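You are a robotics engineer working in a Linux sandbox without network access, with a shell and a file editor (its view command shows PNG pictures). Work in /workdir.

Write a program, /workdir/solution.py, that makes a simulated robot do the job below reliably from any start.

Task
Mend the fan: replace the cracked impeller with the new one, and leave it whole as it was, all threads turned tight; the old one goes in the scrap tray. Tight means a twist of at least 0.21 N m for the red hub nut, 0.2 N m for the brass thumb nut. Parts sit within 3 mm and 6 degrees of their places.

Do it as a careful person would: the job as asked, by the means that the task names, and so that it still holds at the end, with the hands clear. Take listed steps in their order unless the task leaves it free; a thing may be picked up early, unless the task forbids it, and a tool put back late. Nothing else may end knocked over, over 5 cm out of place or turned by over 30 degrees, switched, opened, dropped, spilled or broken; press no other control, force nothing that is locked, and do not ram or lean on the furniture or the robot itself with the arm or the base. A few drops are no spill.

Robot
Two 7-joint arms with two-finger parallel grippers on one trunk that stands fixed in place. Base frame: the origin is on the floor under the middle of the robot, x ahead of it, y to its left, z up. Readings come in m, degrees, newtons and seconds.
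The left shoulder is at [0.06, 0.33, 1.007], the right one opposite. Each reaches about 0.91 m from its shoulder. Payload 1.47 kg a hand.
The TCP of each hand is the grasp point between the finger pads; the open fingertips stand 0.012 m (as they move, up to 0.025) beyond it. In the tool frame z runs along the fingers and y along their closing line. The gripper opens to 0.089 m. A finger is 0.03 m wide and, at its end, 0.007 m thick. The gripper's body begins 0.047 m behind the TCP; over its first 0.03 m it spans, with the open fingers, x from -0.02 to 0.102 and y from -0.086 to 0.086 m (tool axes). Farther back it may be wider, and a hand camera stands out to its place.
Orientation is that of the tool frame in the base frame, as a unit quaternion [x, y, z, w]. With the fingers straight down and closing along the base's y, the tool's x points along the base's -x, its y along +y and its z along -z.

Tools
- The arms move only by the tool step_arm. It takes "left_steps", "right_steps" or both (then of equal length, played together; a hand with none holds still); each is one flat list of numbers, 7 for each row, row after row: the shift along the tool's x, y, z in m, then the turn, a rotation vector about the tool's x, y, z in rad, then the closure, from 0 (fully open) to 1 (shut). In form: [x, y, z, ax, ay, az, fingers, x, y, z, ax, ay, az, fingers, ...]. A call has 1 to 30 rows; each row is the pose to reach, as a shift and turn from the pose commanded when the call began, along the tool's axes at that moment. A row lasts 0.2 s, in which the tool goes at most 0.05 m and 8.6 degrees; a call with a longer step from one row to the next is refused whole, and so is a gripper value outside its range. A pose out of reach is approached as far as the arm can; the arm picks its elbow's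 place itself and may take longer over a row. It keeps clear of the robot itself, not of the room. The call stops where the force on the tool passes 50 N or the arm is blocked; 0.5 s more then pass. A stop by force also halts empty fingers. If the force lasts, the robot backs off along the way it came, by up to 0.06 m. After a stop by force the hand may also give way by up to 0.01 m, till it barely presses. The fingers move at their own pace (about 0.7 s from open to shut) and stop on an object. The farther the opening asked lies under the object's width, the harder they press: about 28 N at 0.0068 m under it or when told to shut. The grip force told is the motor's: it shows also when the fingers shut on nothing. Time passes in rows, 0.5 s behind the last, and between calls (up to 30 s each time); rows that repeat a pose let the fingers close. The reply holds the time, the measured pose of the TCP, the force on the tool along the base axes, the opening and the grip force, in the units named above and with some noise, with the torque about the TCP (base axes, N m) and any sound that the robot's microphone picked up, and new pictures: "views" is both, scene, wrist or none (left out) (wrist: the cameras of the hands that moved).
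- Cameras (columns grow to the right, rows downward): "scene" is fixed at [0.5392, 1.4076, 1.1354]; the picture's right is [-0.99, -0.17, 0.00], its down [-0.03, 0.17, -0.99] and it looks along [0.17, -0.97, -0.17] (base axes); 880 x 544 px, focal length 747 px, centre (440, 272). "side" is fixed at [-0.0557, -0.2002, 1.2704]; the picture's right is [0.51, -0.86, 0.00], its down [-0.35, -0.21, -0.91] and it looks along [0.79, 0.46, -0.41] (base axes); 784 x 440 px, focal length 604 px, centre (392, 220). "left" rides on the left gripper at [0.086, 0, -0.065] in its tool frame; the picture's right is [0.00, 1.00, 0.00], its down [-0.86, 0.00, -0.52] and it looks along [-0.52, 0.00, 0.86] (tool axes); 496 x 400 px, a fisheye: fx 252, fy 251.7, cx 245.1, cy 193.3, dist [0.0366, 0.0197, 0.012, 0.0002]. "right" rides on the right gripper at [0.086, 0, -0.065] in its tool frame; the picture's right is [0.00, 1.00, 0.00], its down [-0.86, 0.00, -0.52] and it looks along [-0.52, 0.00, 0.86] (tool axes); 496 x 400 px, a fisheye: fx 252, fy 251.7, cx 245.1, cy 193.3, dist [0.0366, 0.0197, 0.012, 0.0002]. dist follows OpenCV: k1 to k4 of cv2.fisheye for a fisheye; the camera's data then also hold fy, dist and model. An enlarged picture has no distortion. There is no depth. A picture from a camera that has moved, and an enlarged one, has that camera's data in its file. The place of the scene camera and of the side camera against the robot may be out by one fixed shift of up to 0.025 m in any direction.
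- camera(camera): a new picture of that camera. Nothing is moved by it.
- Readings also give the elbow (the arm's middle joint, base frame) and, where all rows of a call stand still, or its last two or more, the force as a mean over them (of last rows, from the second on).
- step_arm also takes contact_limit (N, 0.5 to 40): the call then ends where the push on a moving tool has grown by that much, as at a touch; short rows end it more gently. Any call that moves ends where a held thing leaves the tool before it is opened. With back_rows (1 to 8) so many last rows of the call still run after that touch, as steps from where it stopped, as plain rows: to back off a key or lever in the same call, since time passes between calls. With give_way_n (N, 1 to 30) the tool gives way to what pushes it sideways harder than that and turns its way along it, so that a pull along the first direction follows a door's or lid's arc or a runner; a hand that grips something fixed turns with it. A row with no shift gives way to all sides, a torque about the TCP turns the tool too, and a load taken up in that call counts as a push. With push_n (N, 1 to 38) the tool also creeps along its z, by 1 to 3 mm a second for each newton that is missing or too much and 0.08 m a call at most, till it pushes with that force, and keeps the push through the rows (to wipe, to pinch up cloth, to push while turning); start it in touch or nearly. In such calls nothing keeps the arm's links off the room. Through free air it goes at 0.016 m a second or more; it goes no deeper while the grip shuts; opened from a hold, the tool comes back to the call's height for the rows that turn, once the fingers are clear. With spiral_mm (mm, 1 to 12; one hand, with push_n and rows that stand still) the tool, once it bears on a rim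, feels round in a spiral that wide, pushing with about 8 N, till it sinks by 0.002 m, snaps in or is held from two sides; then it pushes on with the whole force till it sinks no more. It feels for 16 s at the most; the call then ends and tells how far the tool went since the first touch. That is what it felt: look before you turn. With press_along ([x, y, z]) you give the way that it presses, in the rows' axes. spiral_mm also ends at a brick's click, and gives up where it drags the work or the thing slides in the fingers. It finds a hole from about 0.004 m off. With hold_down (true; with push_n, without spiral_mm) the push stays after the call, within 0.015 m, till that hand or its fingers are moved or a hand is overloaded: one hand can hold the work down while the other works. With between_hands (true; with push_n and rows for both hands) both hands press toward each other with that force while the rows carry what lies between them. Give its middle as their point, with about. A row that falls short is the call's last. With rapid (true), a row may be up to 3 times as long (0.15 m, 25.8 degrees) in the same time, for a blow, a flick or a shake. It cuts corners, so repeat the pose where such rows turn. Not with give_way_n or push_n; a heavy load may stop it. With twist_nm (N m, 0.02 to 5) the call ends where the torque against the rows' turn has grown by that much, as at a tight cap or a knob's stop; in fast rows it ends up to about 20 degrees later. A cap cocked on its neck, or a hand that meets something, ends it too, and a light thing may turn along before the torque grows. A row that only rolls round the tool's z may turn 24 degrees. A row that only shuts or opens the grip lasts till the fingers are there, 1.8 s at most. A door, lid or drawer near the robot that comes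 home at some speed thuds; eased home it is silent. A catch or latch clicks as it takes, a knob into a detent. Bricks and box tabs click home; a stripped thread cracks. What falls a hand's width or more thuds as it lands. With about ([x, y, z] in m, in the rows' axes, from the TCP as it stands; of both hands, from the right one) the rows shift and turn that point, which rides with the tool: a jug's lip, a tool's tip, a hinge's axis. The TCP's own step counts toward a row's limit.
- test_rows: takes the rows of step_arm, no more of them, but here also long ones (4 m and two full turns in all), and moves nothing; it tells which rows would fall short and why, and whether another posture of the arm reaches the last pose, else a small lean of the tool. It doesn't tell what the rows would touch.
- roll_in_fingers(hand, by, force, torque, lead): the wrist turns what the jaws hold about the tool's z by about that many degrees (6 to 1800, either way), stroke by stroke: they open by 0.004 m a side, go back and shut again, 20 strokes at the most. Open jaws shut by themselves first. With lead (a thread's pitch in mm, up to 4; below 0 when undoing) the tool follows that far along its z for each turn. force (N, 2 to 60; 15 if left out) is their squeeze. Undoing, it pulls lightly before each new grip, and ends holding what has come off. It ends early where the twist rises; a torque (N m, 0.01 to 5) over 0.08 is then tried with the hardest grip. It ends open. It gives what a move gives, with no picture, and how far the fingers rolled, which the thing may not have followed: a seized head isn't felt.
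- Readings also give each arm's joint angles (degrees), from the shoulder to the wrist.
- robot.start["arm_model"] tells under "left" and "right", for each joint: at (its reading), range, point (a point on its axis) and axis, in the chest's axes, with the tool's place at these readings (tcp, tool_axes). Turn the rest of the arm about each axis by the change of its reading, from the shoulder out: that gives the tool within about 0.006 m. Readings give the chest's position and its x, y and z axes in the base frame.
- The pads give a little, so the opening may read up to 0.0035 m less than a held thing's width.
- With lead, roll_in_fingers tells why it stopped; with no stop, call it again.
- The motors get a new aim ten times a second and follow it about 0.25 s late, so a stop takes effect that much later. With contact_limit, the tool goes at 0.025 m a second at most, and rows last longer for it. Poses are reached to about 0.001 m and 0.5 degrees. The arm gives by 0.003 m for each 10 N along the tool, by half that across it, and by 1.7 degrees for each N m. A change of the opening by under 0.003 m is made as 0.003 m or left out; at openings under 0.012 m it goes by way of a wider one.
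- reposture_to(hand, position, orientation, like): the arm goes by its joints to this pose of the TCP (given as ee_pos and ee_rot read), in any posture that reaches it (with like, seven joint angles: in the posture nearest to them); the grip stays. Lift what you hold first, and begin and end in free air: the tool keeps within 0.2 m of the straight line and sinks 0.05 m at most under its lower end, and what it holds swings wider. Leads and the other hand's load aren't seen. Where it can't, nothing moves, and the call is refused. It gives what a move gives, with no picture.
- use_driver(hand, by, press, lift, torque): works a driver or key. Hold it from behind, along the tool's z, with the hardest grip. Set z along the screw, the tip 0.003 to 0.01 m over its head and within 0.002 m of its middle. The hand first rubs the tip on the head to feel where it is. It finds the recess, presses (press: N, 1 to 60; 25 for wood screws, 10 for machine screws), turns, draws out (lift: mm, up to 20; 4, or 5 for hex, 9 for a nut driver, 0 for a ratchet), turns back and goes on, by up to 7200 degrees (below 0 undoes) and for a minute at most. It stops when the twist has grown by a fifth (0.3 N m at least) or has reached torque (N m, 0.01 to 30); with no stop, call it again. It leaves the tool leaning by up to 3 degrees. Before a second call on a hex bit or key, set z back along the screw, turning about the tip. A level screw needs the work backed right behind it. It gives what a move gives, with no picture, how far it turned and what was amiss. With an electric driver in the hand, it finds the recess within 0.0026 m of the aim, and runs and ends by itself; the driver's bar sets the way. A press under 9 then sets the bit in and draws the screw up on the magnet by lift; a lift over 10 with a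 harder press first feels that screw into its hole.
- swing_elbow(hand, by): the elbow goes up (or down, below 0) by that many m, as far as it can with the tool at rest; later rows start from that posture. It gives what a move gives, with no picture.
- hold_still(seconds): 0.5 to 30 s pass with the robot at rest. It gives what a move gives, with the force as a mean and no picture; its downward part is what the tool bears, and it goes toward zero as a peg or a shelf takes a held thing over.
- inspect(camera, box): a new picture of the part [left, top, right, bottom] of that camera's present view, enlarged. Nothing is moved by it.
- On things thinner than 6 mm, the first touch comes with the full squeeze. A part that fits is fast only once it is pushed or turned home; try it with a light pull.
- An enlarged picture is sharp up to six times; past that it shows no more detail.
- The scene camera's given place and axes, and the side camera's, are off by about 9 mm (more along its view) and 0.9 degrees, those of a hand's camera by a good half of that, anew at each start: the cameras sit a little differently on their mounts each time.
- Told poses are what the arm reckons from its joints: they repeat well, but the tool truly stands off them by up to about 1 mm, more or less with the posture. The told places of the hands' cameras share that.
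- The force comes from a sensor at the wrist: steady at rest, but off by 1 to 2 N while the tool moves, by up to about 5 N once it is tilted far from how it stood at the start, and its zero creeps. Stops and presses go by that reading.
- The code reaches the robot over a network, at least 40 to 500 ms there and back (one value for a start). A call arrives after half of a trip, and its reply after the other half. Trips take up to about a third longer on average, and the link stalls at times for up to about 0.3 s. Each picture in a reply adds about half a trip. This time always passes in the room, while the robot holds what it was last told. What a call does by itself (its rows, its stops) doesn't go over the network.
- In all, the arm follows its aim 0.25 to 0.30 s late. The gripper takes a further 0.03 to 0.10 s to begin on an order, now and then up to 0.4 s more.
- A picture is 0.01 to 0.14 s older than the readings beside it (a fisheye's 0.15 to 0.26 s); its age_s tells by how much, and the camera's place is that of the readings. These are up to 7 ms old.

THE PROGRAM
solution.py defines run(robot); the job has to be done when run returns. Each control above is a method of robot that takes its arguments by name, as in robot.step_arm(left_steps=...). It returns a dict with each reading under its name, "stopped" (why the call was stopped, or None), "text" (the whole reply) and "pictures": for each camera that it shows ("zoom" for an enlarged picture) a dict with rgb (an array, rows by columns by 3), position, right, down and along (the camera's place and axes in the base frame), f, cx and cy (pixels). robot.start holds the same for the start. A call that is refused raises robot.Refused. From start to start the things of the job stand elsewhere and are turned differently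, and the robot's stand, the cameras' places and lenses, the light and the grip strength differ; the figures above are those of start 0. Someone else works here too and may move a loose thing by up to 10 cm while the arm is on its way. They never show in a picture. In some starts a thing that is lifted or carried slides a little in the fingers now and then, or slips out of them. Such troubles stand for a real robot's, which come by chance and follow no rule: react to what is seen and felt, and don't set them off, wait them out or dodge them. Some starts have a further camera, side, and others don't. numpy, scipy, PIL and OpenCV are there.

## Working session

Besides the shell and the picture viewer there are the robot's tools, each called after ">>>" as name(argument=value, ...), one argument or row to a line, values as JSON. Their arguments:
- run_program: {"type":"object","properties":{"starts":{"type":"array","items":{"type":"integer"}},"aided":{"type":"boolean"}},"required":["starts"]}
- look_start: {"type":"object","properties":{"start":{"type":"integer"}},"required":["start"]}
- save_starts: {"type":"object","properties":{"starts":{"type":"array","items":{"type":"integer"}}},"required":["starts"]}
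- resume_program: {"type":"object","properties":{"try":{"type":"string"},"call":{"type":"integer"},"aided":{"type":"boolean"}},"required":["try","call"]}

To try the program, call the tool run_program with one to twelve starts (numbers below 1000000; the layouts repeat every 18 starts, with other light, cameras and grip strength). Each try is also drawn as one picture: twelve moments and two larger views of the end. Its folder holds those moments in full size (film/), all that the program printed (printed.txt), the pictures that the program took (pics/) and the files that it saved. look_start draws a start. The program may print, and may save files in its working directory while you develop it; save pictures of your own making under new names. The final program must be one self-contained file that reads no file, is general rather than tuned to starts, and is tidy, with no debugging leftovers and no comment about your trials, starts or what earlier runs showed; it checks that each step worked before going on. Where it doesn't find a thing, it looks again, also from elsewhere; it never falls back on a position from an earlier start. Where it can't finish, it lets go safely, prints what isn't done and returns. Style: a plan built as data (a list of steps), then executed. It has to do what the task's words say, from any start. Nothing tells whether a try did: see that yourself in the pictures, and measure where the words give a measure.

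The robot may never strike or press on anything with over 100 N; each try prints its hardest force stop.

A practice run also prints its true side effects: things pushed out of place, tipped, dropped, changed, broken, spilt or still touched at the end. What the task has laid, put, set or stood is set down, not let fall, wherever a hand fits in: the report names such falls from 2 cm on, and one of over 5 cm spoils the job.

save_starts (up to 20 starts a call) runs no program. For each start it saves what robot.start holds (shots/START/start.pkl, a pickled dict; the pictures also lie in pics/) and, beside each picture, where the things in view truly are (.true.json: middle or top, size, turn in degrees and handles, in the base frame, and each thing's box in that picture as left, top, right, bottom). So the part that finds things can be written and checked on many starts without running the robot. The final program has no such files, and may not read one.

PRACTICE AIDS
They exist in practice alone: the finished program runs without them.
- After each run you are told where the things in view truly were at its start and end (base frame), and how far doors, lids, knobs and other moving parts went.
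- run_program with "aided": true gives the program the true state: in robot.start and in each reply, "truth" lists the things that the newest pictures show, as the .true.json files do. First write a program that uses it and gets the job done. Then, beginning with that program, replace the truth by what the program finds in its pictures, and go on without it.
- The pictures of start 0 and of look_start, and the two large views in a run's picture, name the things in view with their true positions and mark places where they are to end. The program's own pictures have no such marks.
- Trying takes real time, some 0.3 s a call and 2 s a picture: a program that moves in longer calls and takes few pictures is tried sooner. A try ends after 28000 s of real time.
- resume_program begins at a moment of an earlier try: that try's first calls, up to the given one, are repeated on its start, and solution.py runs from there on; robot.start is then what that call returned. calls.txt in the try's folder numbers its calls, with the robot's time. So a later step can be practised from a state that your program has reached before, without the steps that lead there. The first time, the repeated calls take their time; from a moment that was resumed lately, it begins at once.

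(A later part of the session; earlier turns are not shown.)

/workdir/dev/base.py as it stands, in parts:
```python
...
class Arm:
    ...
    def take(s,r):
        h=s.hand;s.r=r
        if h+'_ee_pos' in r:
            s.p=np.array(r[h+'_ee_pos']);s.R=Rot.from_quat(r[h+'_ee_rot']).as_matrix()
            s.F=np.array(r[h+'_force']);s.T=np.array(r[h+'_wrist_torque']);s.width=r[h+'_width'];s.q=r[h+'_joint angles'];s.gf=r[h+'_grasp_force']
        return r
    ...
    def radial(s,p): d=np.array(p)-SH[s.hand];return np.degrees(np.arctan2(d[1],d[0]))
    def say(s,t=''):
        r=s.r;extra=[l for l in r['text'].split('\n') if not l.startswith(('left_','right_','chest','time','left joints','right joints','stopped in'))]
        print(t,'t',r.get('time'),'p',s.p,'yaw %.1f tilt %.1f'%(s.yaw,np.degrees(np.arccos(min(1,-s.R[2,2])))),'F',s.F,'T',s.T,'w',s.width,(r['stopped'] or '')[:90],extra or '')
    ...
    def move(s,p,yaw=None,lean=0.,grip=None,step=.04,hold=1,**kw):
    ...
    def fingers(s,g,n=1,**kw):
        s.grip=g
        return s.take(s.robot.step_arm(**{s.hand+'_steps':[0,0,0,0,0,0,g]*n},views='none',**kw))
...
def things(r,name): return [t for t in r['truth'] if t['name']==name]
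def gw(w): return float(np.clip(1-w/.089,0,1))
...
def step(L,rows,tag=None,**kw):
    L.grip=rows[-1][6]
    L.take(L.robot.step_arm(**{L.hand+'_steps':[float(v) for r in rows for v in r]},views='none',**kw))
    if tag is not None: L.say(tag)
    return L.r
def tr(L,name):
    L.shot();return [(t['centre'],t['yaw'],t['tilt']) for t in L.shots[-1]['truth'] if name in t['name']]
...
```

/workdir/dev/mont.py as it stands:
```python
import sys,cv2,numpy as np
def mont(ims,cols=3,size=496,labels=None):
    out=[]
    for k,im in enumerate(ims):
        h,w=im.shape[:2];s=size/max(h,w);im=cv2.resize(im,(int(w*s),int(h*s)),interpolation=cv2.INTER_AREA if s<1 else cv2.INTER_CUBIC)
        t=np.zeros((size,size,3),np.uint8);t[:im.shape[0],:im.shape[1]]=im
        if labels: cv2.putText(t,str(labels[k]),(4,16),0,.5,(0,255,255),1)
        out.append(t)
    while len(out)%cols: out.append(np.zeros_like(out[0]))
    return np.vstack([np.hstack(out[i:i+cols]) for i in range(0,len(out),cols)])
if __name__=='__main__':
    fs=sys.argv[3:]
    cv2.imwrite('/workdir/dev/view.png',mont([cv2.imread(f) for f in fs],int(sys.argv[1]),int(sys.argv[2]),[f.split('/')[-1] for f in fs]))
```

>>> run_program(
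  starts=[5,9,10,14],
  aided=true,
)

```text
start 5: the program ran to its end; ended at 321 s after 111 calls; force stops 0; side effects: cf hub nut is still touched; picture: runs/006_start5/film.png
truly, at the start (base frame, m): fan motor middle [0.515, 0.201, 0.806], turned -67.0 degrees; new impeller middle [0.369, -0.061, 0.754], turned 108.0 degrees; fan guard middle [0.524, 0.204, 0.866], turned -67.0 degrees; red hub nut middle [0.515, 0.201, 0.835], turned -67.0 degrees; brass thumb nut middle [0.593, 0.233, 0.867], turned -67.0 degrees; brass thumb nut middle [0.449, 0.252, 0.867], turned -67.0 degrees; brass thumb nut middle [0.505, 0.117, 0.867], turned -67.0 degrees; cracked impeller middle [0.515, 0.201, 0.814], turned -67.0 degrees; scrap top [0.586, -0.145, 0.744], turned -90.0 degrees; scrap tray middle [0.586, -0.145, 0.755], turned -90.0 degrees
truly, at the end (base frame, m): fan motor middle [0.515, 0.201, 0.806], turned -67.0 degrees; new impeller middle [0.369, -0.061, 0.754], turned 108.0 degrees; fan guard middle [0.473, 0.455, 0.75], turned -67.0 degrees; red hub nut middle [0.515, 0.201, 0.835], turned -61.0 degrees; brass thumb nut middle [0.655, 0.472, 0.747], turned 73.0 degrees; brass thumb nut middle [0.653, 0.372, 0.747], turned 74.0 degrees; brass thumb nut middle [0.654, 0.422, 0.747], turned 89.0 degrees; cracked impeller middle [0.515, 0.202, 0.814], turned -67.0 degrees; scrap top [0.586, -0.145, 0.744], turned -90.0 degrees; leaflet middle [0.838, 0.055, 0.873], turned -100.0 degrees; scrap tray middle [0.586, -0.145, 0.755], turned -90.0 degrees
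ted t 166.0 p [0.5049 0.1173 0.9153] yaw 115.3 tilt 0.2 F [ 0.  -0.1 -0.5] T [0.01 0.01 0.  ] w 0.025  
set t 181.7 p [0.6556 0.421  0.7665] yaw 179.9 tilt 0.2 F [-0.1 -0.1  0.5] T [0.02 0.02 0.01] w 0.025 stopped in row 2 (left hand): the force on the tool changed by as much as was asked; the c 
[([0.593, 0.233, 0.867], -68.0, 0), ([0.653, 0.372, 0.747], 74.0, 0), ([0.654, 0.422, 0.747], 89.0, 0)]
at nut t 199.7 p [0.5926 0.2329 0.8877] yaw -151.4 tilt 0.0 F [0.2 0.  0.4] T [0.   0.02 0.01] w 0.0339  
  s 0 dz 0.0009 [ 2.3 -1.4 -2.9] [-0.01  0.01  0.02] 0.0242 None
  s 1 dz 0.0014 [ 1.5 -0.9 -3.7] [-0.03 -0.03  0.03] 0.025 None
  s 2 dz 0.0026 [ 1.7 -0.5 -4.2] [-0.03 -0.03  0.03] 0.0246 None
  s 3 dz 0.0033 [ 1.9 -0.5 -3.8] [-0.02 -0.02  0.04] 0.025 None
  s 4 dz 0.0042 [ 1.8 -0.5 -3.5] [-0.03  0.01  0.03] 0.025 None
  s 5 dz 0.0043 [ 0.4  2.7 -2. ] [-0.04 -0.02  0.02] 0.0246 None
  s 6 dz 0.0057 [ 1.2  2.2 -3.7] [ 0.01 -0.04  0.  ] 0.025 None
  s 7 dz 0.0083 [ 0.5  0.  -0.3] [0.01 0.03 0.  ] 0.0246 None
lifted t 256.6 p [0.5928 0.2328 0.9161] yaw 130.6 tilt 0.3 F [-0.1  0.3 -0.4] T [-0.06 -0.02  0.01] w 0.0246  
set t 271.5 p [0.655  0.4709 0.7679] yaw 179.7 tilt 0.2 F [0.  0.  0.2] T [-0.05  0.01  0.01] w 0.0246 stopped in row 2 (left hand): the force on the tool changed by as much as was asked; the c 
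[([0.655, 0.472, 0.747], 73.0, 0), ([0.653, 0.372, 0.747], 74.0, 0), ([0.654, 0.422, 0.747], 89.0, 0)]
knob t 287.2 p [0.515  0.2015 0.8866] yaw -15.7 tilt 0.1 F [0.2 0.2 0.1] T [-0.02  0.02  0.04] w 0.0374  
guard up t 289.2 p [0.515  0.2009 0.9163] yaw -15.7 tilt 0.3 F [ 0.   0.  -0.9] T [-0.02  0.    0.01] w 0.0374  
set guard t 295.0 p [0.4649 0.4514 0.7701] yaw -15.7 tilt 0.2 F [-0.3  0.1  0.9] T [-0.19  0.08 -0.03] w 0.0374 stopped in row 1 (left hand): the force on the tool changed by as much as was asked; the c 
[([0.473, 0.455, 0.75], -67.0, 0)]
hub grip t 313.6 p [0.5148 0.2009 0.8559] yaw -16.1 tilt 0.3 F [-0.6 -2.2  0.3] T [-0.25  0.08 -0.1 ] w 0.0277  
ccw t 315.6 p [0.5151 0.2007 0.8558] yaw -8.4 tilt 0.4 F [-1.6 -3.   0.6] T [-0.06  0.04 -0.25] w 0.0281  
ccw t 317.2 p [0.5151 0.2006 0.8557] yaw -0.1 tilt 0.3 F [-1.4 -3.2  0.7] T [ 0.05  0.   -0.12] w 0.0277  
ccw t 318.9 p [0.515  0.2004 0.8556] yaw 7.6 tilt 0.2 F [ 0.2 -2.7  0. ] T [-0.02 -0.01 -0.24] w 0.0269  
ccw t 320.5 p [0.5153 0.2004 0.8556] yaw 15.6 tilt 0.2 F [ 1.  -4.3 -0.2] T [-0.04  0.12 -0.19] w 0.0273  
[([0.515, 0.201, 0.835], -61.0, 0)] [([0.515, 0.202, 0.814], -67.0, 0)]

start 9: the program ran to its end; ended at 290 s after 107 calls; force stops 1, the hardest at 58 N; side effects: none; picture: runs/006_start9/film.png
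truly, at the start (base frame, m): fan motor middle [0.559, 0.204, 0.806], turned -41.0 degrees; new impeller middle [0.484, -0.096, 0.754], turned -25.0 degrees; fan guard middle [0.565, 0.211, 0.866], turned -41.0 degrees; red hub nut middle [0.559, 0.204, 0.835], turned -41.0 degrees; brass thumb nut middle [0.614, 0.268, 0.867], turned -41.0 degrees; brass thumb nut middle [0.477, 0.22, 0.867], turned -41.0 degrees; brass thumb nut middle [0.586, 0.125, 0.867], turned -41.0 degrees; cracked impeller middle [0.559, 0.205, 0.814], turned -41.0 degrees; scrap top [0.686, -0.145, 0.744], turned -90.0 degrees; scrap tray middle [0.686, -0.145, 0.755], turned -90.0 degrees
truly, at the end (base frame, m): fan motor middle [0.497, 0.462, 0.806], turned -41.0 degrees; new impeller middle [0.484, -0.096, 0.754], turned -25.0 degrees; fan guard middle [0.51, 0.47, 0.86], turned -48.0 degrees; red hub nut middle [0.497, 0.462, 0.835], turned -41.0 degrees; brass thumb nut middle [0.669, 0.474, 0.747], turned 98.0 degrees; brass thumb nut middle [0.67, 0.377, 0.747], turned 88.0 degrees; brass thumb nut middle [0.524, 0.382, 0.871], turned -116.0 degrees; cracked impeller middle [0.496, 0.462, 0.814], turned -41.0 degrees; scrap top [0.686, -0.145, 0.744], turned -90.0 degrees; scrap tray middle [0.686, -0.145, 0.755], turned -90.0 degrees; leaflet middle [0.956, 0.061, 0.873], turned -98.0 degrees
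], -41.0, 0), ([0.668, 0.374, 0.747], 96.0, 0), ([0.587, 0.125, 0.871], -120.0, 0)]
at nut t 171.3 p [0.6138 0.2678 0.887 ] yaw -147.4 tilt 0.2 F [-0.2 -0.6  0. ] T [ 0.08 -0.03  0.  ] w 0.034  
  s 0 dz 0.0016 [ 1.4 -1.1 -4.2] [ 0.05 -0.09  0.02] 0.024 None
  s 1 dz 0.0018 [ 1.3 -0.8 -3.9] [ 0.06 -0.13  0.02] 0.0248 None
  s 2 dz 0.0024 [ 1.4 -1.5 -4.7] [ 0.09 -0.07  0.02] 0.0244 None
  s 3 dz 0.0032 [ 0.8 -0.6 -2.9] [ 0.04 -0.03  0.03] 0.0244 None
  s 4 dz 0.0038 [ 1.5 -0.4 -5.1] [ 0.03 -0.07  0.02] 0.0248 None
  s 5 dz 0.0056 [ 1.5 -0.6 -4.5] [ 0.07 -0.02  0.02] 0.0244 None
  s 6 dz 0.0060 [ 1.3 -0.3 -4.9] [ 0.02 -0.06  0.03] 0.0248 None
  s 7 dz 0.0082 [-0.3 -0.3 -0.9] [ 0.05 -0.05  0.  ] 0.0248 None
lifted t 227.9 p [0.6139 0.2683 0.9163] yaw 134.5 tilt 0.3 F [-0.2 -0.4 -1. ] T [ 0.06 -0.03  0.  ] w 0.0248  
set t 242.6 p [0.6692 0.4737 0.7674] yaw 179.8 tilt 0.1 F [-0.2 -0.2 -0.4] T [ 0.05 -0.02  0.  ] w 0.0248 stopped in row 2 (left hand): the force on the tool changed by as much as was asked; the c 
[([0.669, 0.474, 0.747], 98.0, 0), ([0.668, 0.374, 0.747], 96.0, 0), ([0.588, 0.125, 0.871], -120.0, 0)]
knob t 258.2 p [0.5591 0.2045 0.886 ] yaw -14.1 tilt 0.2 F [-0.3 -0.4 -0.2] T [-0.03 -0.02 -0.03] w 0.0372  
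guard up t 259.7 p [0.5591 0.2042 0.8952] yaw -14.1 tilt 0.3 F [-0.1 -0.5 -1.5] T [ 0.08 -0.01  0.  ] w 0.0372 stopped in row 1 (left hand): the force on the tool changed by as much as was asked; the c 
set guard t 264.4 p [0.5098 0.4545 0.9118] yaw -14.1 tilt 0.3 F [-0.2 -0.7  0.9] T [0.07 0.05 0.  ] w 0.0 stopped in row 1 (left hand): the force on the tool changed by as much as was asked; the c ['stops so far: 1, the hardest at 58 N']
[([0.51, 0.47, 0.86], -48.0, 15)]
hub grip t 282.9 p [0.5591 0.2039 0.855 ] yaw -14.0 tilt 0.3 F [ 0.2 -0.3  0. ] T [0.06 0.03 0.  ] w 0.0  ['stops so far: 1, the hardest at 58 N']
ccw t 284.6 p [0.5591 0.204  0.855 ] yaw -5.8 tilt 0.3 F [-0.2 -0.6  0.1] T [ 0.09 -0.02  0.01] w 0.0  ['stops so far: 1, the hardest at 58 N']
ccw t 286.2 p [0.559  0.2039 0.855 ] yaw 1.8 tilt 0.2 F [ 0.  -0.4  0. ] T [0.06 0.   0.01] w 0.0  ['stops so far: 1, the hardest at 58 N']
ccw t 287.9 p [0.559  0.204  0.8549] yaw 10.2 tilt 0.2 F [-0.1 -0.6 -0.2] T [ 0.09 -0.01  0.  ] w 0.0  ['stops so far: 1, the hardest at 58 N']
ccw t 289.5 p [0.559  0.2039 0.8549] yaw 17.9 tilt 0.2 F [ 0.  -0.6 -0.2] T [0.09 0.01 0.01] w 0.0  ['stops so far: 1, the hardest at 58 N']
[([0.497, 0.462, 0.835], -41.0, 0)] [([0.496, 0.462, 0.814], -41.0, 0)]

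start 10: the program crashed; ended at 95 s after 28 calls; force stops 0; side effects: none; picture: runs/006_start10/film.png
truly, at the start (base frame, m): fan motor middle [0.524, 0.16, 0.806], turned -17.0 degrees; new impeller middle [0.398, -0.143, 0.754], turned 120.0 degrees; fan guard middle [0.526, 0.169, 0.866], turned -17.0 degrees; red hub nut middle [0.524, 0.16, 0.835], turned -17.0 degrees; brass thumb nut middle [0.548, 0.241, 0.867], turned -17.0 degrees; brass thumb nut middle [0.442, 0.141, 0.867], turned -17.0 degrees; brass thumb nut middle [0.581, 0.099, 0.867], turned -17.0 degrees; cracked impeller middle [0.523, 0.16, 0.814], turned -17.0 degrees; scrap top [0.586, -0.095, 0.744], turned -90.0 degrees; scrap tray middle [0.586, -0.095, 0.755], turned -90.0 degrees
truly, at the end (base frame, m): fan motor middle [0.524, 0.16, 0.806], turned -17.0 degrees; new impeller middle [0.398, -0.143, 0.754], turned 120.0 degrees; fan guard middle [0.526, 0.169, 0.866], turned -17.0 degrees; red hub nut middle [0.524, 0.16, 0.835], turned -17.0 degrees; brass thumb nut middle [0.548, 0.241, 0.867], turned -17.0 degrees; brass thumb nut middle [0.664, 0.33, 0.747], turned 127.0 degrees; brass thumb nut middle [0.581, 0.099, 0.867], turned -17.0 degrees; cracked impeller middle [0.523, 0.16, 0.814], turned -17.0 degrees; scrap top [0.586, -0.095, 0.744], turned -90.0 degrees; leaflet middle [0.833, 0.128, 0.873], turned -87.0 degrees; scrap tray middle [0.586, -0.095, 0.755], turned -90.0 degrees
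at nut t 18.9 p [0.4421 0.1409 0.8874] yaw -167.0 tilt 0.2 F [ 0.1  0.  -0.2] T [0.   0.02 0.  ] w 0.034  
  s 0 dz 0.0007 [ 1.1 -0.8 -5.3] [-0.02 -0.06  0.03] 0.0239 None
  s 1 dz 0.0014 [ 1.4 -1.  -5.4] [ 0.05 -0.03  0.03] 0.0249 None
  s 2 dz 0.0019 [ 1.3 -0.1 -5.6] [-0.02 -0.04  0.  ] 0.0249 None
  s 3 dz 0.0029 [-0.3  2.2 -3.9] [ 0.06 -0.04  0.02] 0.0243 None
  s 4 dz 0.0039 [ 0.2  2.5 -4.1] [ 0.01 -0.01  0.03] 0.0249 None
  s 5 dz 0.0044 [ 1.6 -0.6 -5.2] [-0.01 -0.03  0.01] 0.0243 None
  s 6 dz 0.0054 [ 1.3 -1.2 -5.6] [ 0.03 -0.08  0.03] 0.0249 None
  s 7 dz 0.0079 [-0.3 -0.2 -0.5] [ 0.07 -0.01  0.01] 0.0249 None
lifted t 75.2 p [0.4417 0.1406 0.9158] yaw 114.7 tilt 0.2 F [ 0.  -0.2 -0.7] T [0.02 0.   0.01] w 0.0249  
set t 88.4 p [0.6632 0.3303 0.7673] yaw 179.9 tilt 0.5 F [ 0.  -0.2 -0.1] T [0.04 0.   0.01] w 0.0249 stopped in row 2 (left hand): the force on the tool changed by as much as was asked; the c 
[([0.548, 0.241, 0.867], -17.0, 0), ([0.664, 0.33, 0.747], 127.0, 0), ([0.581, 0.099, 0.867], -17.0, 0)]
Traceback (most recent call last):
  File "solution.py", line 106, in run
    L.move([n[0],n[1],.95],yaw=r+(100,0,-100)[k]);L.zoom(n+[0,0,.007],.02,'nut%d'%k)
    ~~~~~~^^^^^^^^^^^^^^^^^^^^^^^^^^^^^^^^^^^^^^^
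  File "solution.py", line 54, in move
    r=s.rows(P[:m],[g]*m,**kw);P=P[m:]
  File "solution.py", line 42, in rows
    return s.take(s.robot.step_arm(**{s.hand+'_steps':[float(v) for v in flat]},**kw))
                  ~~~~~~~~~~~~~~~~^^^^^^^^^^^^^^^^^^^^^^^^^^^^^^^^^^^^^^^^^^^^^^^^^^^
Refused: row 1 steps farther than a row can; nothing moved

start 14: the program ran to its end; ended at 319 s after 110 calls; force stops 0; side effects: cf hub nut is still touched; picture: runs/006_start14/film.png
truly, at the start (base frame, m): fan motor middle [0.616, 0.125, 0.806], turned -138.0 degrees; new impeller middle [0.507, -0.1, 0.754], turned -2.0 degrees; fan guard middle [0.621, 0.119, 0.866], turned -138.0 degrees; red hub nut middle [0.616, 0.125, 0.835], turned -138.0 degrees; brass thumb nut middle [0.672, 0.063, 0.867], turned -138.0 degrees; brass thumb nut middle [0.641, 0.205, 0.867], turned -138.0 degrees; brass thumb nut middle [0.533, 0.108, 0.867], turned -138.0 degrees; cracked impeller middle [0.616, 0.126, 0.814], turned -138.0 degrees; scrap top [0.461, -0.296, 0.744], turned -16.0 degrees; scrap tray middle [0.461, -0.296, 0.755], turned -16.0 degrees
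truly, at the end (base frame, m): fan motor middle [0.615, 0.126, 0.806], turned -138.0 degrees; new impeller middle [0.507, -0.1, 0.754], turned -2.0 degrees; fan guard middle [0.571, 0.369, 0.75], turned -138.0 degrees; red hub nut middle [0.615, 0.126, 0.835], turned -125.0 degrees; brass thumb nut middle [0.727, 0.395, 0.747], turned 6.0 degrees; brass thumb nut middle [0.726, 0.345, 0.747], turned 12.0 degrees; brass thumb nut middle [0.726, 0.296, 0.747], turned 10.0 degrees; cracked impeller middle [0.616, 0.126, 0.814], turned -138.0 degrees; scrap top [0.461, -0.296, 0.744], turned -16.0 degrees; leaflet middle [0.886, 0.088, 0.873], turned -91.0 degrees; scrap tray middle [0.461, -0.296, 0.755], turned -16.0 degrees
0.6408 0.2057 0.9151] yaw 128.8 tilt 0.3 F [ 0.  -0.1 -0.5] T [ 0.01  0.   -0.01] w 0.0245  
set t 178.9 p [0.7256 0.3448 0.7669] yaw 179.9 tilt 0.3 F [0.6 0.  0.5] T [0.02 0.04 0.  ] w 0.0245 stopped in row 2 (left hand): the force on the tool changed by as much as was asked; the c 
[([0.672, 0.063, 0.867], -138.0, 0), ([0.726, 0.345, 0.747], 12.0, 0), ([0.726, 0.296, 0.747], 10.0, 0)]
at nut t 197.8 p [0.6717 0.0632 0.887 ] yaw -164.3 tilt 0.3 F [0.4 0.  0.1] T [0.   0.05 0.  ] w 0.034  
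  s 0 dz 0.0006 [ 1.8  2.2 -3.2] [-0.06 -0.01  0.02] 0.0239 None
  s 1 dz 0.0016 [ 2.   1.7 -2.1] [ 0.   -0.04 -0.03] 0.0248 None
  s 2 dz 0.0028 [ 1.4 -0.1 -4.2] [-0.05 -0.02  0.02] 0.0248 None
  s 3 dz 0.0035 [ 0.7  0.3 -3.9] [-0.04 -0.07  0.02] 0.0245 None
  s 4 dz 0.0040 [ 0.9  2.4 -2.7] [-0.03 -0.08  0.01] 0.0248 None
  s 5 dz 0.0047 [ 1.3 -0.2 -4.1] [ 0.07  0.01 -0.01] 0.0245 None
  s 6 dz 0.0059 [ 0.4  0.5 -3.9] [-0.07 -0.11  0.02] 0.0248 None
  s 7 dz 0.0083 [-0.4  0.  -0.4] [ 0.04 -0.05 -0.01] 0.0248 None
lifted t 254.4 p [0.6718 0.0627 0.9156] yaw 117.3 tilt 0.2 F [-0.4  0.3 -0.7] T [-0.05 -0.06 -0.01] w 0.0248  
set t 269.8 p [0.7266 0.3952 0.7672] yaw 179.8 tilt 0.1 F [-0.1  0.3  0.7] T [ 0.   -0.04  0.  ] w 0.0248 stopped in row 2 (left hand): the force on the tool changed by as much as was asked; the c 
[([0.727, 0.395, 0.747], 6.0, 0), ([0.726, 0.345, 0.747], 12.0, 0), ([0.726, 0.296, 0.747], 10.0, 0)]
knob t 285.6 p [0.6167 0.124  0.8866] yaw -20.0 tilt 0.1 F [-0.1  0.2  0.8] T [ 0.05 -0.01  0.02] w 0.0373  
guard up t 287.7 p [0.616  0.1243 0.9168] yaw -20.0 tilt 0.1 F [-0.6  0.3 -1.2] T [-0.04 -0.11 -0.01] w 0.0373  
set guard t 293.5 p [0.5669 0.3747 0.7703] yaw -20.1 tilt 0.1 F [-0.2  0.2 -0.7] T [-0.03 -0.06  0.  ] w 0.0373 stopped in row 1 (left hand): the force on the tool changed by as much as was asked; the c 
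[([0.571, 0.369, 0.75], -138.0, 0)]
hub grip t 312.0 p [0.616  0.1252 0.8558] yaw -20.2 tilt 0.2 F [ 0.  -0.2  0.7] T [ 0.09 -0.06 -0.16] w 0.0281  
ccw t 314.1 p [0.6162 0.1252 0.8557] yaw -12.6 tilt 0.2 F [-0.1  0.5  0.9] T [ 0.09 -0.09 -0.06] w 0.0281  
ccw t 315.7 p [0.6162 0.1253 0.8558] yaw -4.6 tilt 0.1 F [-0.3  0.2  0.7] T [-0.09 -0.02 -0.19] w 0.0272  
ccw t 317.4 p [0.6162 0.1254 0.8558] yaw 3.3 tilt 0.2 F [0.6 0.3 0.6] T [-0.11  0.04 -0.25] w 0.0272  
ccw t 319.0 p [0.6161 0.1256 0.8558] yaw 11.5 tilt 0.3 F [-1.2  0.5  1.1] T [-0.12 -0.09  0.03] w 0.0272  
[([0.615, 0.126, 0.835], -125.0, 0)] [([0.616, 0.126, 0.814], -138.0, 0)]
```

```bash
cd /workdir; cut -c1-170 runs/006_start5/printed.txt | head -50
```

```text
at nut t 19.5 p [0.4484 0.2517 0.8871] yaw -152.0 tilt 0.2 F [0.1 0.4 0.1] T [-0.05  0.02  0.  ] w 0.0339  
  s 0 dz 0.0010 [ 1.6 -2.9 -2. ] [-0.03  0.01  0.01] 0.0242 None
  s 1 dz 0.0016 [ 2.1 -3.2 -3.8] [ 0.01 -0.11 -0.01] 0.025 None
  s 2 dz 0.0026 [ 2.3 -3.5 -3.9] [-0.13  0.02 -0.02] 0.0246 None
  s 3 dz 0.0030 [ 2.7 -4.  -4.1] [-0.04  0.   -0.01] 0.025 None
  s 4 dz 0.0041 [ 2.6 -4.2 -4.1] [-0.01 -0.03 -0.01] 0.025 None
  s 5 dz 0.0046 [ 1.7 -1.  -5.3] [-0.04  0.01  0.03] 0.0246 None
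  s 6 dz 0.0053 [ 2.3 -4.3 -4.1] [ 0.01 -0.09 -0.02] 0.025 None
  s 7 dz 0.0080 [ 0.6 -2.4 -0.9] [-0.05 -0.07  0.  ] 0.0246 None
lifted t 76.2 p [0.4487 0.2525 0.9155] yaw 129.8 tilt 0.1 F [ 0.  -0.1 -0.6] T [0.01 0.   0.  ] w 0.0246  
set t 91.2 p [0.654  0.371  0.7666] yaw 179.9 tilt 0.3 F [0.3 0.1 0.3] T [-0.01  0.01  0.  ] w 0.0246 stopped in row 2 (left hand): the force on the tool changed by as mu
[([0.593, 0.233, 0.867], -68.0, 0), ([0.653, 0.372, 0.747], 74.0, 0), ([0.504, 0.118, 0.867], -68.0, 0)]
at nut t 109.8 p [0.5054 0.117  0.8866] yaw -166.8 tilt 0.3 F [ 0.  -0.1  0.2] T [-0.01  0.   -0.01] w 0.0339  
  s 0 dz 0.0011 [-0.4 -3.  -3.3] [-0.04 -0.02 -0.02] 0.0246 None
  s 1 dz 0.0018 [-0.5 -3.  -3.4] [-0.01 -0.01  0.  ] 0.0246 None
  s 2 dz 0.0030 [-0.3 -2.9 -2.9] [-0.01 -0.03  0.  ] 0.025 None
  s 3 dz 0.0033 [-0.3 -3.5 -3.2] [-0.01 -0.03 -0.02] 0.0246 None
  s 4 dz 0.0044 [-0.6 -2.6 -3. ] [-0.04 -0.06 -0.01] 0.025 None
  s 5 dz 0.0046 [-0.3 -2.9 -3.6] [-0.02 -0.02 -0.01] 0.025 None
  s 6 dz 0.0058 [-0.1 -2.8 -3.2] [-0.08  0.01 -0.02] 0.0246 None
  s 7 dz 0.0076 [-1.2 -2.6 -0.9] [-0.03  0.04  0.01] 0.025 None
lifted t 166.0 p [0.5049 0.1173 0.9153] yaw 115.3 tilt 0.2 F [ 0.  -0.1 -0.5] T [0.01 0.01 0.  ] w 0.025  
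set t 181.7 p [0.6556 0.421  0.7665] yaw 179.9 tilt 0.2 F [-0.1 -0.1  0.5] T [0.02 0.02 0.01] w 0.025 stopped in row 2 (left hand): the force on the tool changed by as mu
[([0.593, 0.233, 0.867], -68.0, 0), ([0.653, 0.372, 0.747], 74.0, 0), ([0.654, 0.422, 0.747], 89.0, 0)]
at nut t 199.7 p [0.5926 0.2329 0.8877] yaw -151.4 tilt 0.0 F [0.2 0.  0.4] T [0.   0.02 0.01] w 0.0339  
  s 0 dz 0.0009 [ 2.3 -1.4 -2.9] [-0.01  0.01  0.02] 0.0242 None
  s 1 dz 0.0014 [ 1.5 -0.9 -3.7] [-0.03 -0.03  0.03] 0.025 None
  s 2 dz 0.0026 [ 1.7 -0.5 -4.2] [-0.03 -0.03  0.03] 0.0246 None
  s 3 dz 0.0033 [ 1.9 -0.5 -3.8] [-0.02 -0.02  0.04] 0.025 None
  s 4 dz 0.0042 [ 1.8 -0.5 -3.5] [-0.03  0.01  0.03] 0.025 None
  s 5 dz 0.0043 [ 0.4  2.7 -2. ] [-0.04 -0.02  0.02] 0.0246 None
  s 6 dz 0.0057 [ 1.2  2.2 -3.7] [ 0.01 -0.04  0.  ] 0.025 None
  s 7 dz 0.0083 [ 0.5  0.  -0.3] [0.01 0.03 0.  ] 0.0246 None
lifted t 256.6 p [0.5928 0.2328 0.9161] yaw 130.6 tilt 0.3 F [-0.1  0.3 -0.4] T [-0.06 -0.02  0.01] w 0.0246  
set t 271.5 p [0.655  0.4709 0.7679] yaw 179.7 tilt 0.2 F [0.  0.  0.2] T [-0.05  0.01  0.01] w 0.0246 stopped in row 2 (left hand): the force on the tool changed by as m
[([0.655, 0.472, 0.747], 73.0, 0), ([0.653, 0.372, 0.747], 74.0, 0), ([0.654, 0.422, 0.747], 89.0, 0)]
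knob t 287.2 p [0.515  0.2015 0.8866] yaw -15.7 tilt 0.1 F [0.2 0.2 0.1] T [-0.02  0.02  0.04] w 0.0374  
guard up t 289.2 p [0.515  0.2009 0.9163] yaw -15.7 tilt 0.3 F [ 0.   0.  -0.9] T [-0.02  0.    0.01] w 0.0374  
set guard t 295.0 p [0.4649 0.4514 0.7701] yaw -15.7 tilt 0.2 F [-0.3  0.1  0.9] T [-0.19  0.08 -0.03] w 0.0374 stopped in row 1 (left hand): the force on the tool change
[([0.473, 0.455, 0.75], -67.0, 0)]
hub grip t 313.6 p [0.5148 0.2009 0.8559] yaw -16.1 tilt 0.3 F [-0.6 -2.2  0.3] T [-0.25  0.08 -0.1 ] w 0.0277  
ccw t 315.6 p [0.5151 0.2007 0.8558] yaw -8.4 tilt 0.4 F [-1.6 -3.   0.6] T [-0.06  0.04 -0.25] w 0.0281  
ccw t 317.2 p [0.5151 0.2006 0.8557] yaw -0.1 tilt 0.3 F [-1.4 -3.2  0.7] T [ 0.05  0.   -0.12] w 0.0277  
ccw t 318.9 p [0.515  0.2004 0.8556] yaw 7.6 tilt 0.2 F [ 0.2 -2.7  0. ] T [-0.02 -0.01 -0.24] w 0.0269  
ccw t 320.5 p [0.5153 0.2004 0.8556] yaw 15.6 tilt 0.2 F [ 1.  -4.3 -0.2] T [-0.04  0.12 -0.19] w 0.0273  
[([0.515, 0.201, 0.835], -61.0, 0)] [([0.515, 0.202, 0.814], -67.0, 0)]
```

```bash
cd /workdir; cut -c1-170 runs/006_start9/printed.txt | sed -n 13,23p; cat > dev/show.py <<'E'
import sys,pickle;sys.path.insert(0,'/workdir/dev')
from mont import *
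run=sys.argv[1];cols=int(sys.argv[2]);size=int(sys.argv[3]);tags=sys.argv[4:]
S=[]
for r in run.split(','): S+=[(r[-7:],k,s) for k,s in enumerate(pickle.load(open(f'/workdir/runs/{r}/shots.pkl','rb')))]
S=[x for x in S if not tags or x[2]['tag'] in tags or str(x[1]) in tags]
cv2.imwrite('/workdir/dev/view.png',mont([s['rgb'][:,:,::-1].copy() for _,_,s in S],cols,size,[f"{r} {k} {s['tag']}" for r,k,s in S]))
E
python3 dev/show.py 006_start5 4 440 stud1 stud0 heldguard heldknob parkedguard 'open fan' hubnut guard knob 1 3
```

```text
at nut t 109.0 p [0.5859 0.1248 0.8872] yaw -162.3 tilt 0.1 F [-0.2 -0.2  0.2] T [ 0.03 -0.04 -0.01] w 0.034  
  s 0 dz 0.0005 [-0.5  2.3 -2.8] [ 0.   -0.08  0.02] 0.024 None
  s 1 dz 0.0014 [-0.7  2.1 -2.9] [ 0.03 -0.05  0.02] 0.0248 None
  s 2 dz 0.0022 [ 1.5 -0.8 -3.5] [ 0.01 -0.07 -0.01] 0.0248 None
  s 3 dz 0.0033 [ 1.2 -1.  -3.5] [-0.03 -0.05  0.  ] 0.0244 None
  s 4 dz 0.0043 [-0.1 -0.7 -1.3] [ 0.08 -0.2   0.02] 0.0248 None
lifted t 143.0 p [0.5859 0.1251 0.8915] yaw 119.6 tilt 0.3 F [-2.5 -0.4  0. ] T [ 0.08 -0.01 -0.02] w 0.0248 stopped in row 1 (left hand): the force on the tool changed b
set t 153.2 p [0.669  0.4225 0.7648] yaw 179.9 tilt 0.4 F [-0.1  0.   1.3] T [ 0.05 -0.02  0.  ] w 0.0 stopped in row 2 (left hand): the force on the tool changed by as m
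[([0.615, 0.268, 0.867], -41.0, 0), ([0.668, 0.374, 0.747], 96.0, 0), ([0.587, 0.125, 0.871], -120.0, 0)]
at nut t 171.3 p [0.6138 0.2678 0.887 ] yaw -147.4 tilt 0.2 F [-0.2 -0.6  0. ] T [ 0.08 -0.03  0.  ] w 0.034  
  s 0 dz 0.0016 [ 1.4 -1.1 -4.2] [ 0.05 -0.09  0.02] 0.024 None
```

View /workdir/dev/view.png

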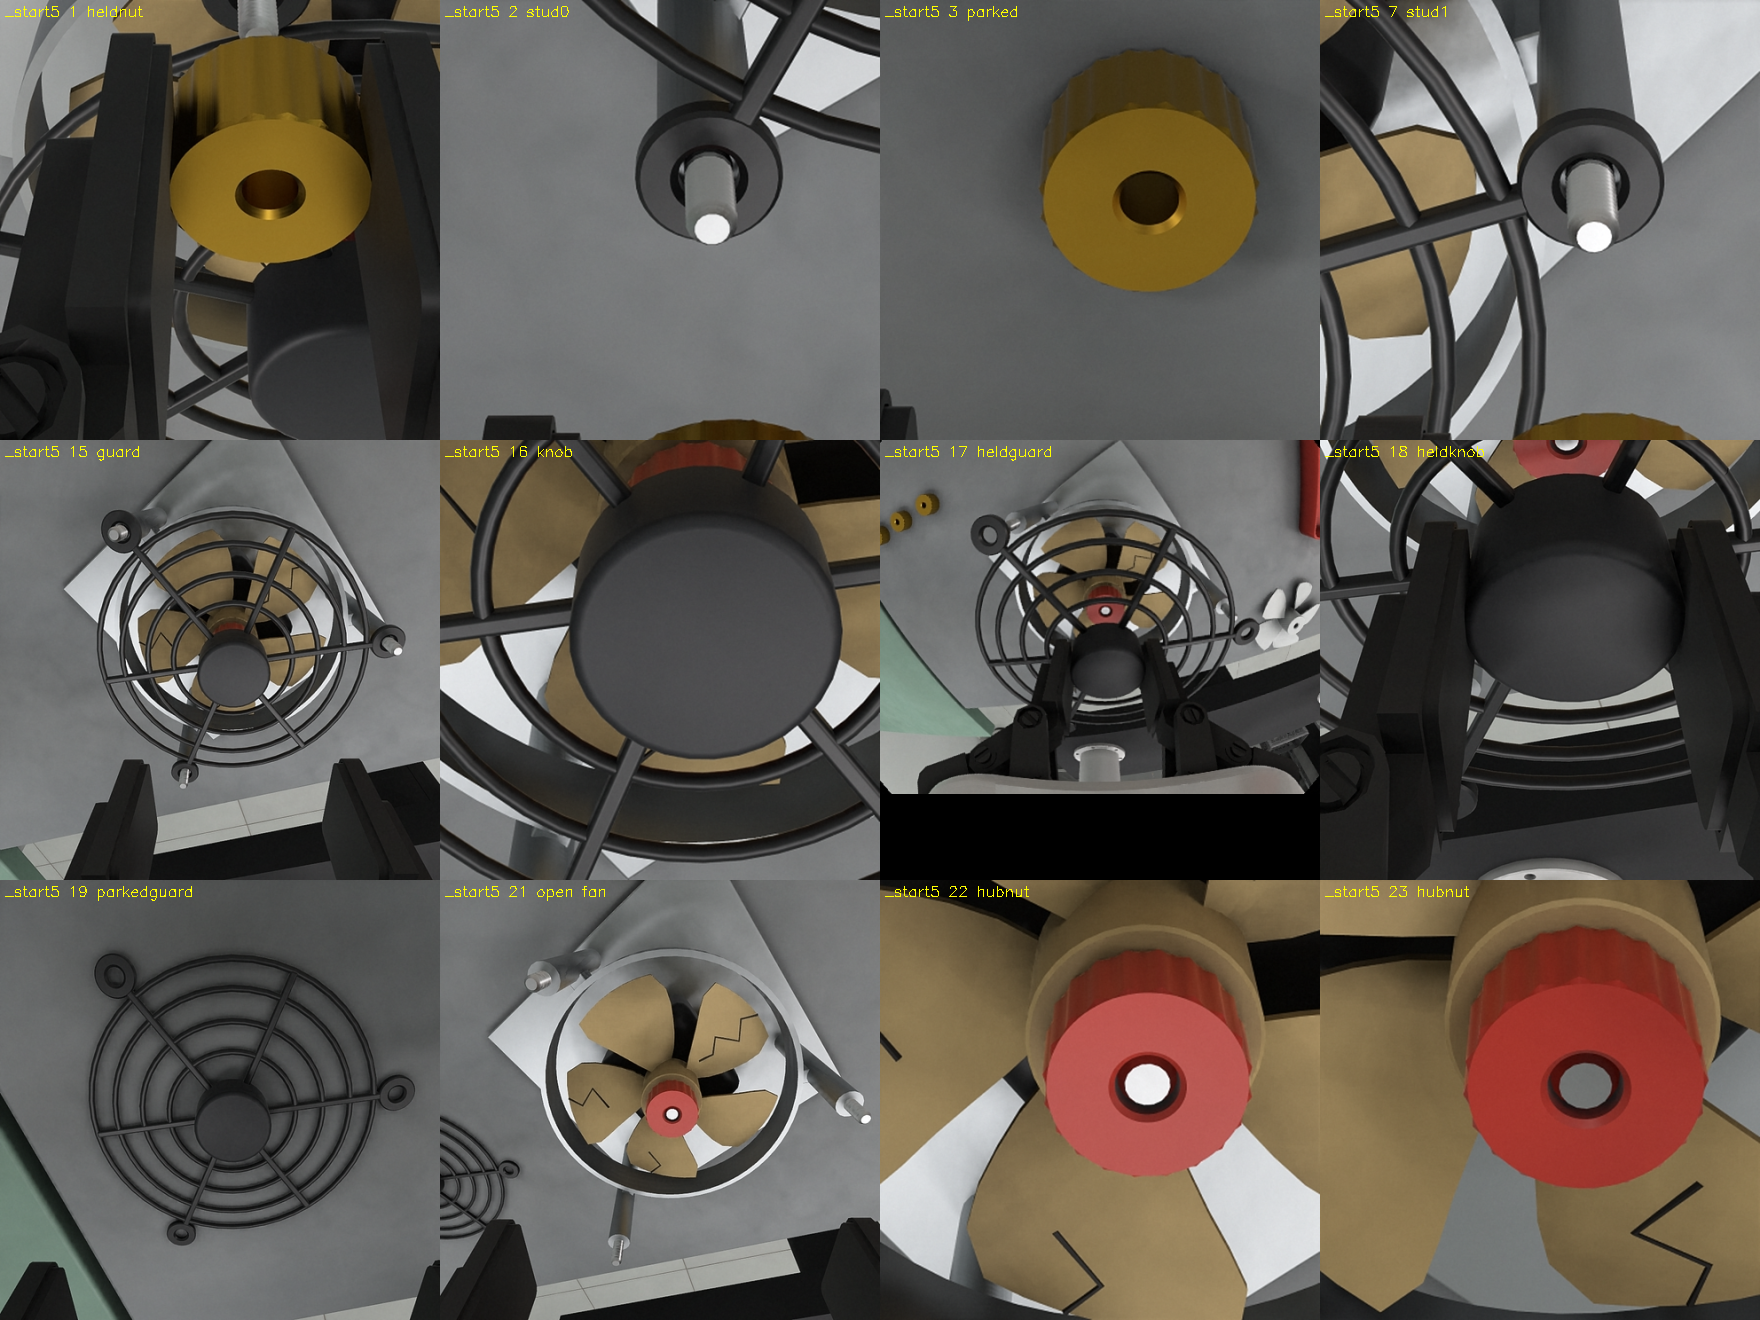

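```bash
cd /workdir; tail -9 runs/006_start5/calls.txt; cat > dev/e5.py <<'E'
def run(robot):
    L=Arm(robot,'left');L.grip=1
    try:
        L.say('resume');print(tr(L,'red'))
        for k in range(4):
            step(L,[[0,0,0,0,0,np.radians(2*j),1] for j in range(1,5)]+[[0,0,0,0,0,np.radians(8),1]]*2,'cw');print(tr(L,'red'))
        print(L.r['text'])
        L.take(robot.roll_in_fingers(hand='left',by=90,force=60,torque=.5,lead=-1.));L.say('roll cw')
        print(tr(L,'red'),tr(L,'cracked'))
        L.take(robot.roll_in_fingers(hand='left',by=-180,force=60,torque=.5,lead=1.));L.say('roll ccw')
        print(tr(L,'red'),tr(L,'cracked'))
    finally:
        pickle.dump(L.shots,open('shots.pkl','wb'))
E
cat dev/base.py dev/e5.py > solution.py
```

```text
103 309.1 s step_arm
104 312.5 s step_arm
105 313.6 s step_arm
106 315.6 s step_arm
107 317.2 s step_arm
108 318.9 s step_arm
109 320.5 s step_arm
110 320.6 s camera
111 320.8 s camera
```

>>> resume_program(
  try="006_start5",
  call=105,
  aided=true,
)

```text
start 5: the program ran to its end; ended at 348 s after 15 calls; force stops 0; side effects: none; picture: runs/007_start5/film.png
truly, at the start (base frame, m): fan motor middle [0.515, 0.201, 0.806], turned -67.0 degrees; new impeller middle [0.369, -0.061, 0.754], turned 108.0 degrees; fan guard middle [0.524, 0.204, 0.866], turned -67.0 degrees; red hub nut middle [0.515, 0.201, 0.835], turned -67.0 degrees; brass thumb nut middle [0.593, 0.233, 0.867], turned -67.0 degrees; brass thumb nut middle [0.449, 0.252, 0.867], turned -67.0 degrees; brass thumb nut middle [0.505, 0.117, 0.867], turned -67.0 degrees; cracked impeller middle [0.515, 0.201, 0.814], turned -67.0 degrees; scrap top [0.586, -0.145, 0.744], turned -90.0 degrees; scrap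 tray middle [0.586, -0.145, 0.755], turned -90.0 degrees
truly, at the end (base frame, m): fan motor middle [0.515, 0.201, 0.806], turned -67.0 degrees; new impeller middle [0.369, -0.061, 0.754], turned 108.0 degrees; fan guard middle [0.473, 0.455, 0.75], turned -67.0 degrees; red hub nut middle [0.515, 0.201, 0.836], turned 86.0 degrees; brass thumb nut middle [0.655, 0.472, 0.747], turned 73.0 degrees; brass thumb nut middle [0.653, 0.372, 0.747], turned 74.0 degrees; brass thumb nut middle [0.654, 0.422, 0.747], turned 89.0 degrees; cracked impeller middle [0.515, 0.202, 0.814], turned -67.0 degrees; scrap top [0.586, -0.145, 0.744], turned -90.0 degrees; leaflet middle [0.838, 0.055, 0.873], turned -100.0 degrees; scrap tray middle [0.586, -0.145, 0.755], turned -90.0 degrees
resume t 313.6 p [0.5145 0.2007 0.8559] yaw -16.1 tilt 0.3 F [-0.6 -2.2  0.3] T [-0.25  0.08 -0.1 ] w 0.0277  
[([0.515, 0.201, 0.835], -67.0, 0)]
cw t 315.6 p [0.5153 0.2005 0.8559] yaw -23.3 tilt 0.4 F [ 0.2 -3.3  0.2] T [-0.02 -0.02  0.27] w 0.0273  
[([0.515, 0.201, 0.835], -67.0, 0)]
cw t 317.7 p [0.5148 0.2008 0.8558] yaw -31.3 tilt 0.0 F [-1.3 -3.   0.4] T [-0.11  0.08  0.28] w 0.0277  
[([0.515, 0.201, 0.835], -68.0, 0)]
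cw t 319.7 p [0.5146 0.2011 0.8555] yaw -39.5 tilt 0.4 F [-2.  -1.6  0.8] T [-0.05  0.08  0.2 ] w 0.0281  
[([0.515, 0.201, 0.835], -68.0, 0)]
cw t 321.7 p [0.5147 0.2012 0.8554] yaw -47.6 tilt 0.3 F [-0.3 -2.2  0.3] T [-0.21  0.14 -0.03] w 0.0277  
[([0.515, 0.201, 0.835], -68.0, 0)]
time: 321.7
left_ee_pos: [0.5147, 0.2012, 0.8554]
left_ee_rot: [0.915, -0.404, 0.001, 0.002]
left_force: [-0.3, -2.2, 0.3]
left_mean force: [-0.56, -2.41, 0.15]
left_wrist_torque: [-0.21, 0.14, -0.03]
left_width: 0.0277
left_grasp_force: 27.6
left_joint angles: [18.5, 9.2, -2.8, 125.5, 1.0, 45.4, -32.8]
left_elbow: [0.1541, 0.301, 1.288]
right_ee_pos: [0.3857, -0.0661, 1.1236]
right_ee_rot: [0.0, 1.0, 0.0, 0.0]
right_force: [-0.1, -0.3, 0.0]
right_mean force: [-0.15, -0.11, 0.02]
right_wrist_torque: [0.05, -0.02, 0.0]
right_width: 0.0889
right_grasp_force: 0.0
right_joint angles: [36.2, -10.5, 2.5, 102.4, 0.5, 88.0, -141.4]
right_elbow: [0.057, -0.3292, 1.305]
left joints allow a turn about the tool's z of: [140.0, -210.0]
chest position: [-0.0001, 0.0001, 1.0069]
chest axes: [[1.0, 0.0, 0.0], [0.0, 1.0, 0.0001], [0.0, -0.0001, 1.0]]
roll cw t 337.9 p [0.5172 0.2016 0.8556] yaw -137.2 tilt 0.2 F [0.2 0.  0. ] T [-0.01  0.03  0.  ] w 0.0417  ['fingers rolled: 90.0', 'strokes: 3']
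[([0.515, 0.201, 0.835], -69.0, 0)] [([0.515, 0.202, 0.814], -67.0, 0)]
roll ccw t 347.9 p [0.5145 0.1994 0.8559] yaw 43.1 tilt 0.3 F [-0.2  0.1 -0.2] T [-0.02 -0.03  0.02] w 0.0413  ['fingers rolled: -180.0', 'strokes: 2']
[([0.515, 0.201, 0.836], 86.0, 0)] [([0.515, 0.202, 0.814], -67.0, 0)]
```

```bash
cd /workdir; cat > dev/e6.py <<'E'
def run(robot):
    L=Arm(robot,'left');st=robot.start
    nuts=sorted([np.array(t['centre']) for t in things(st,'brass thumb nut')],key=lambda p:p[0])
    n=nuts[0];ra=L.radial(n)
    def ny():
        return min(tr(L,'brass'),key=lambda t:np.linalg.norm(np.array(t[0])-n))[1]
    def turn(d):
        m=int(np.ceil(abs(d)/4))
        step(L,[[0,0,0,0,0,np.radians(d*j/m),1] for j in range(1,m+1)]+[[0,0,0,0,0,np.radians(d),1]])
        print('%6.1f nut %6.1f Tz %.2f F %s w %.4f gf %.1f'%(L.yaw-y0,ny()-a0,L.T[2],L.F,L.width,L.gf))
    L.move([n[0],n[1],.93],yaw=ra,grip=gw(.034));L.move([n[0],n[1],.887]);L.fingers(1);y0=L.yaw;a0=ny()
    for d in [-1.5]*4+[-40]+[8,8,8,8]+[2]*12+[4]*4: turn(d)
    L.take(robot.roll_in_fingers(hand='left',by=-90,force=60,torque=.5,lead=-1.));L.say('roll ccw');print(ny()-a0)
    L.take(robot.roll_in_fingers(hand='left',by=180,force=60,torque=.25,lead=1.));L.say('roll cw');print(ny()-a0)
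    L.take(robot.roll_in_fingers(hand='left',by=90,force=60,torque=.5,lead=1.));L.say('roll cw');print(ny()-a0)
E
cat dev/base.py dev/e6.py > solution.py
```

```text
(no output)
```

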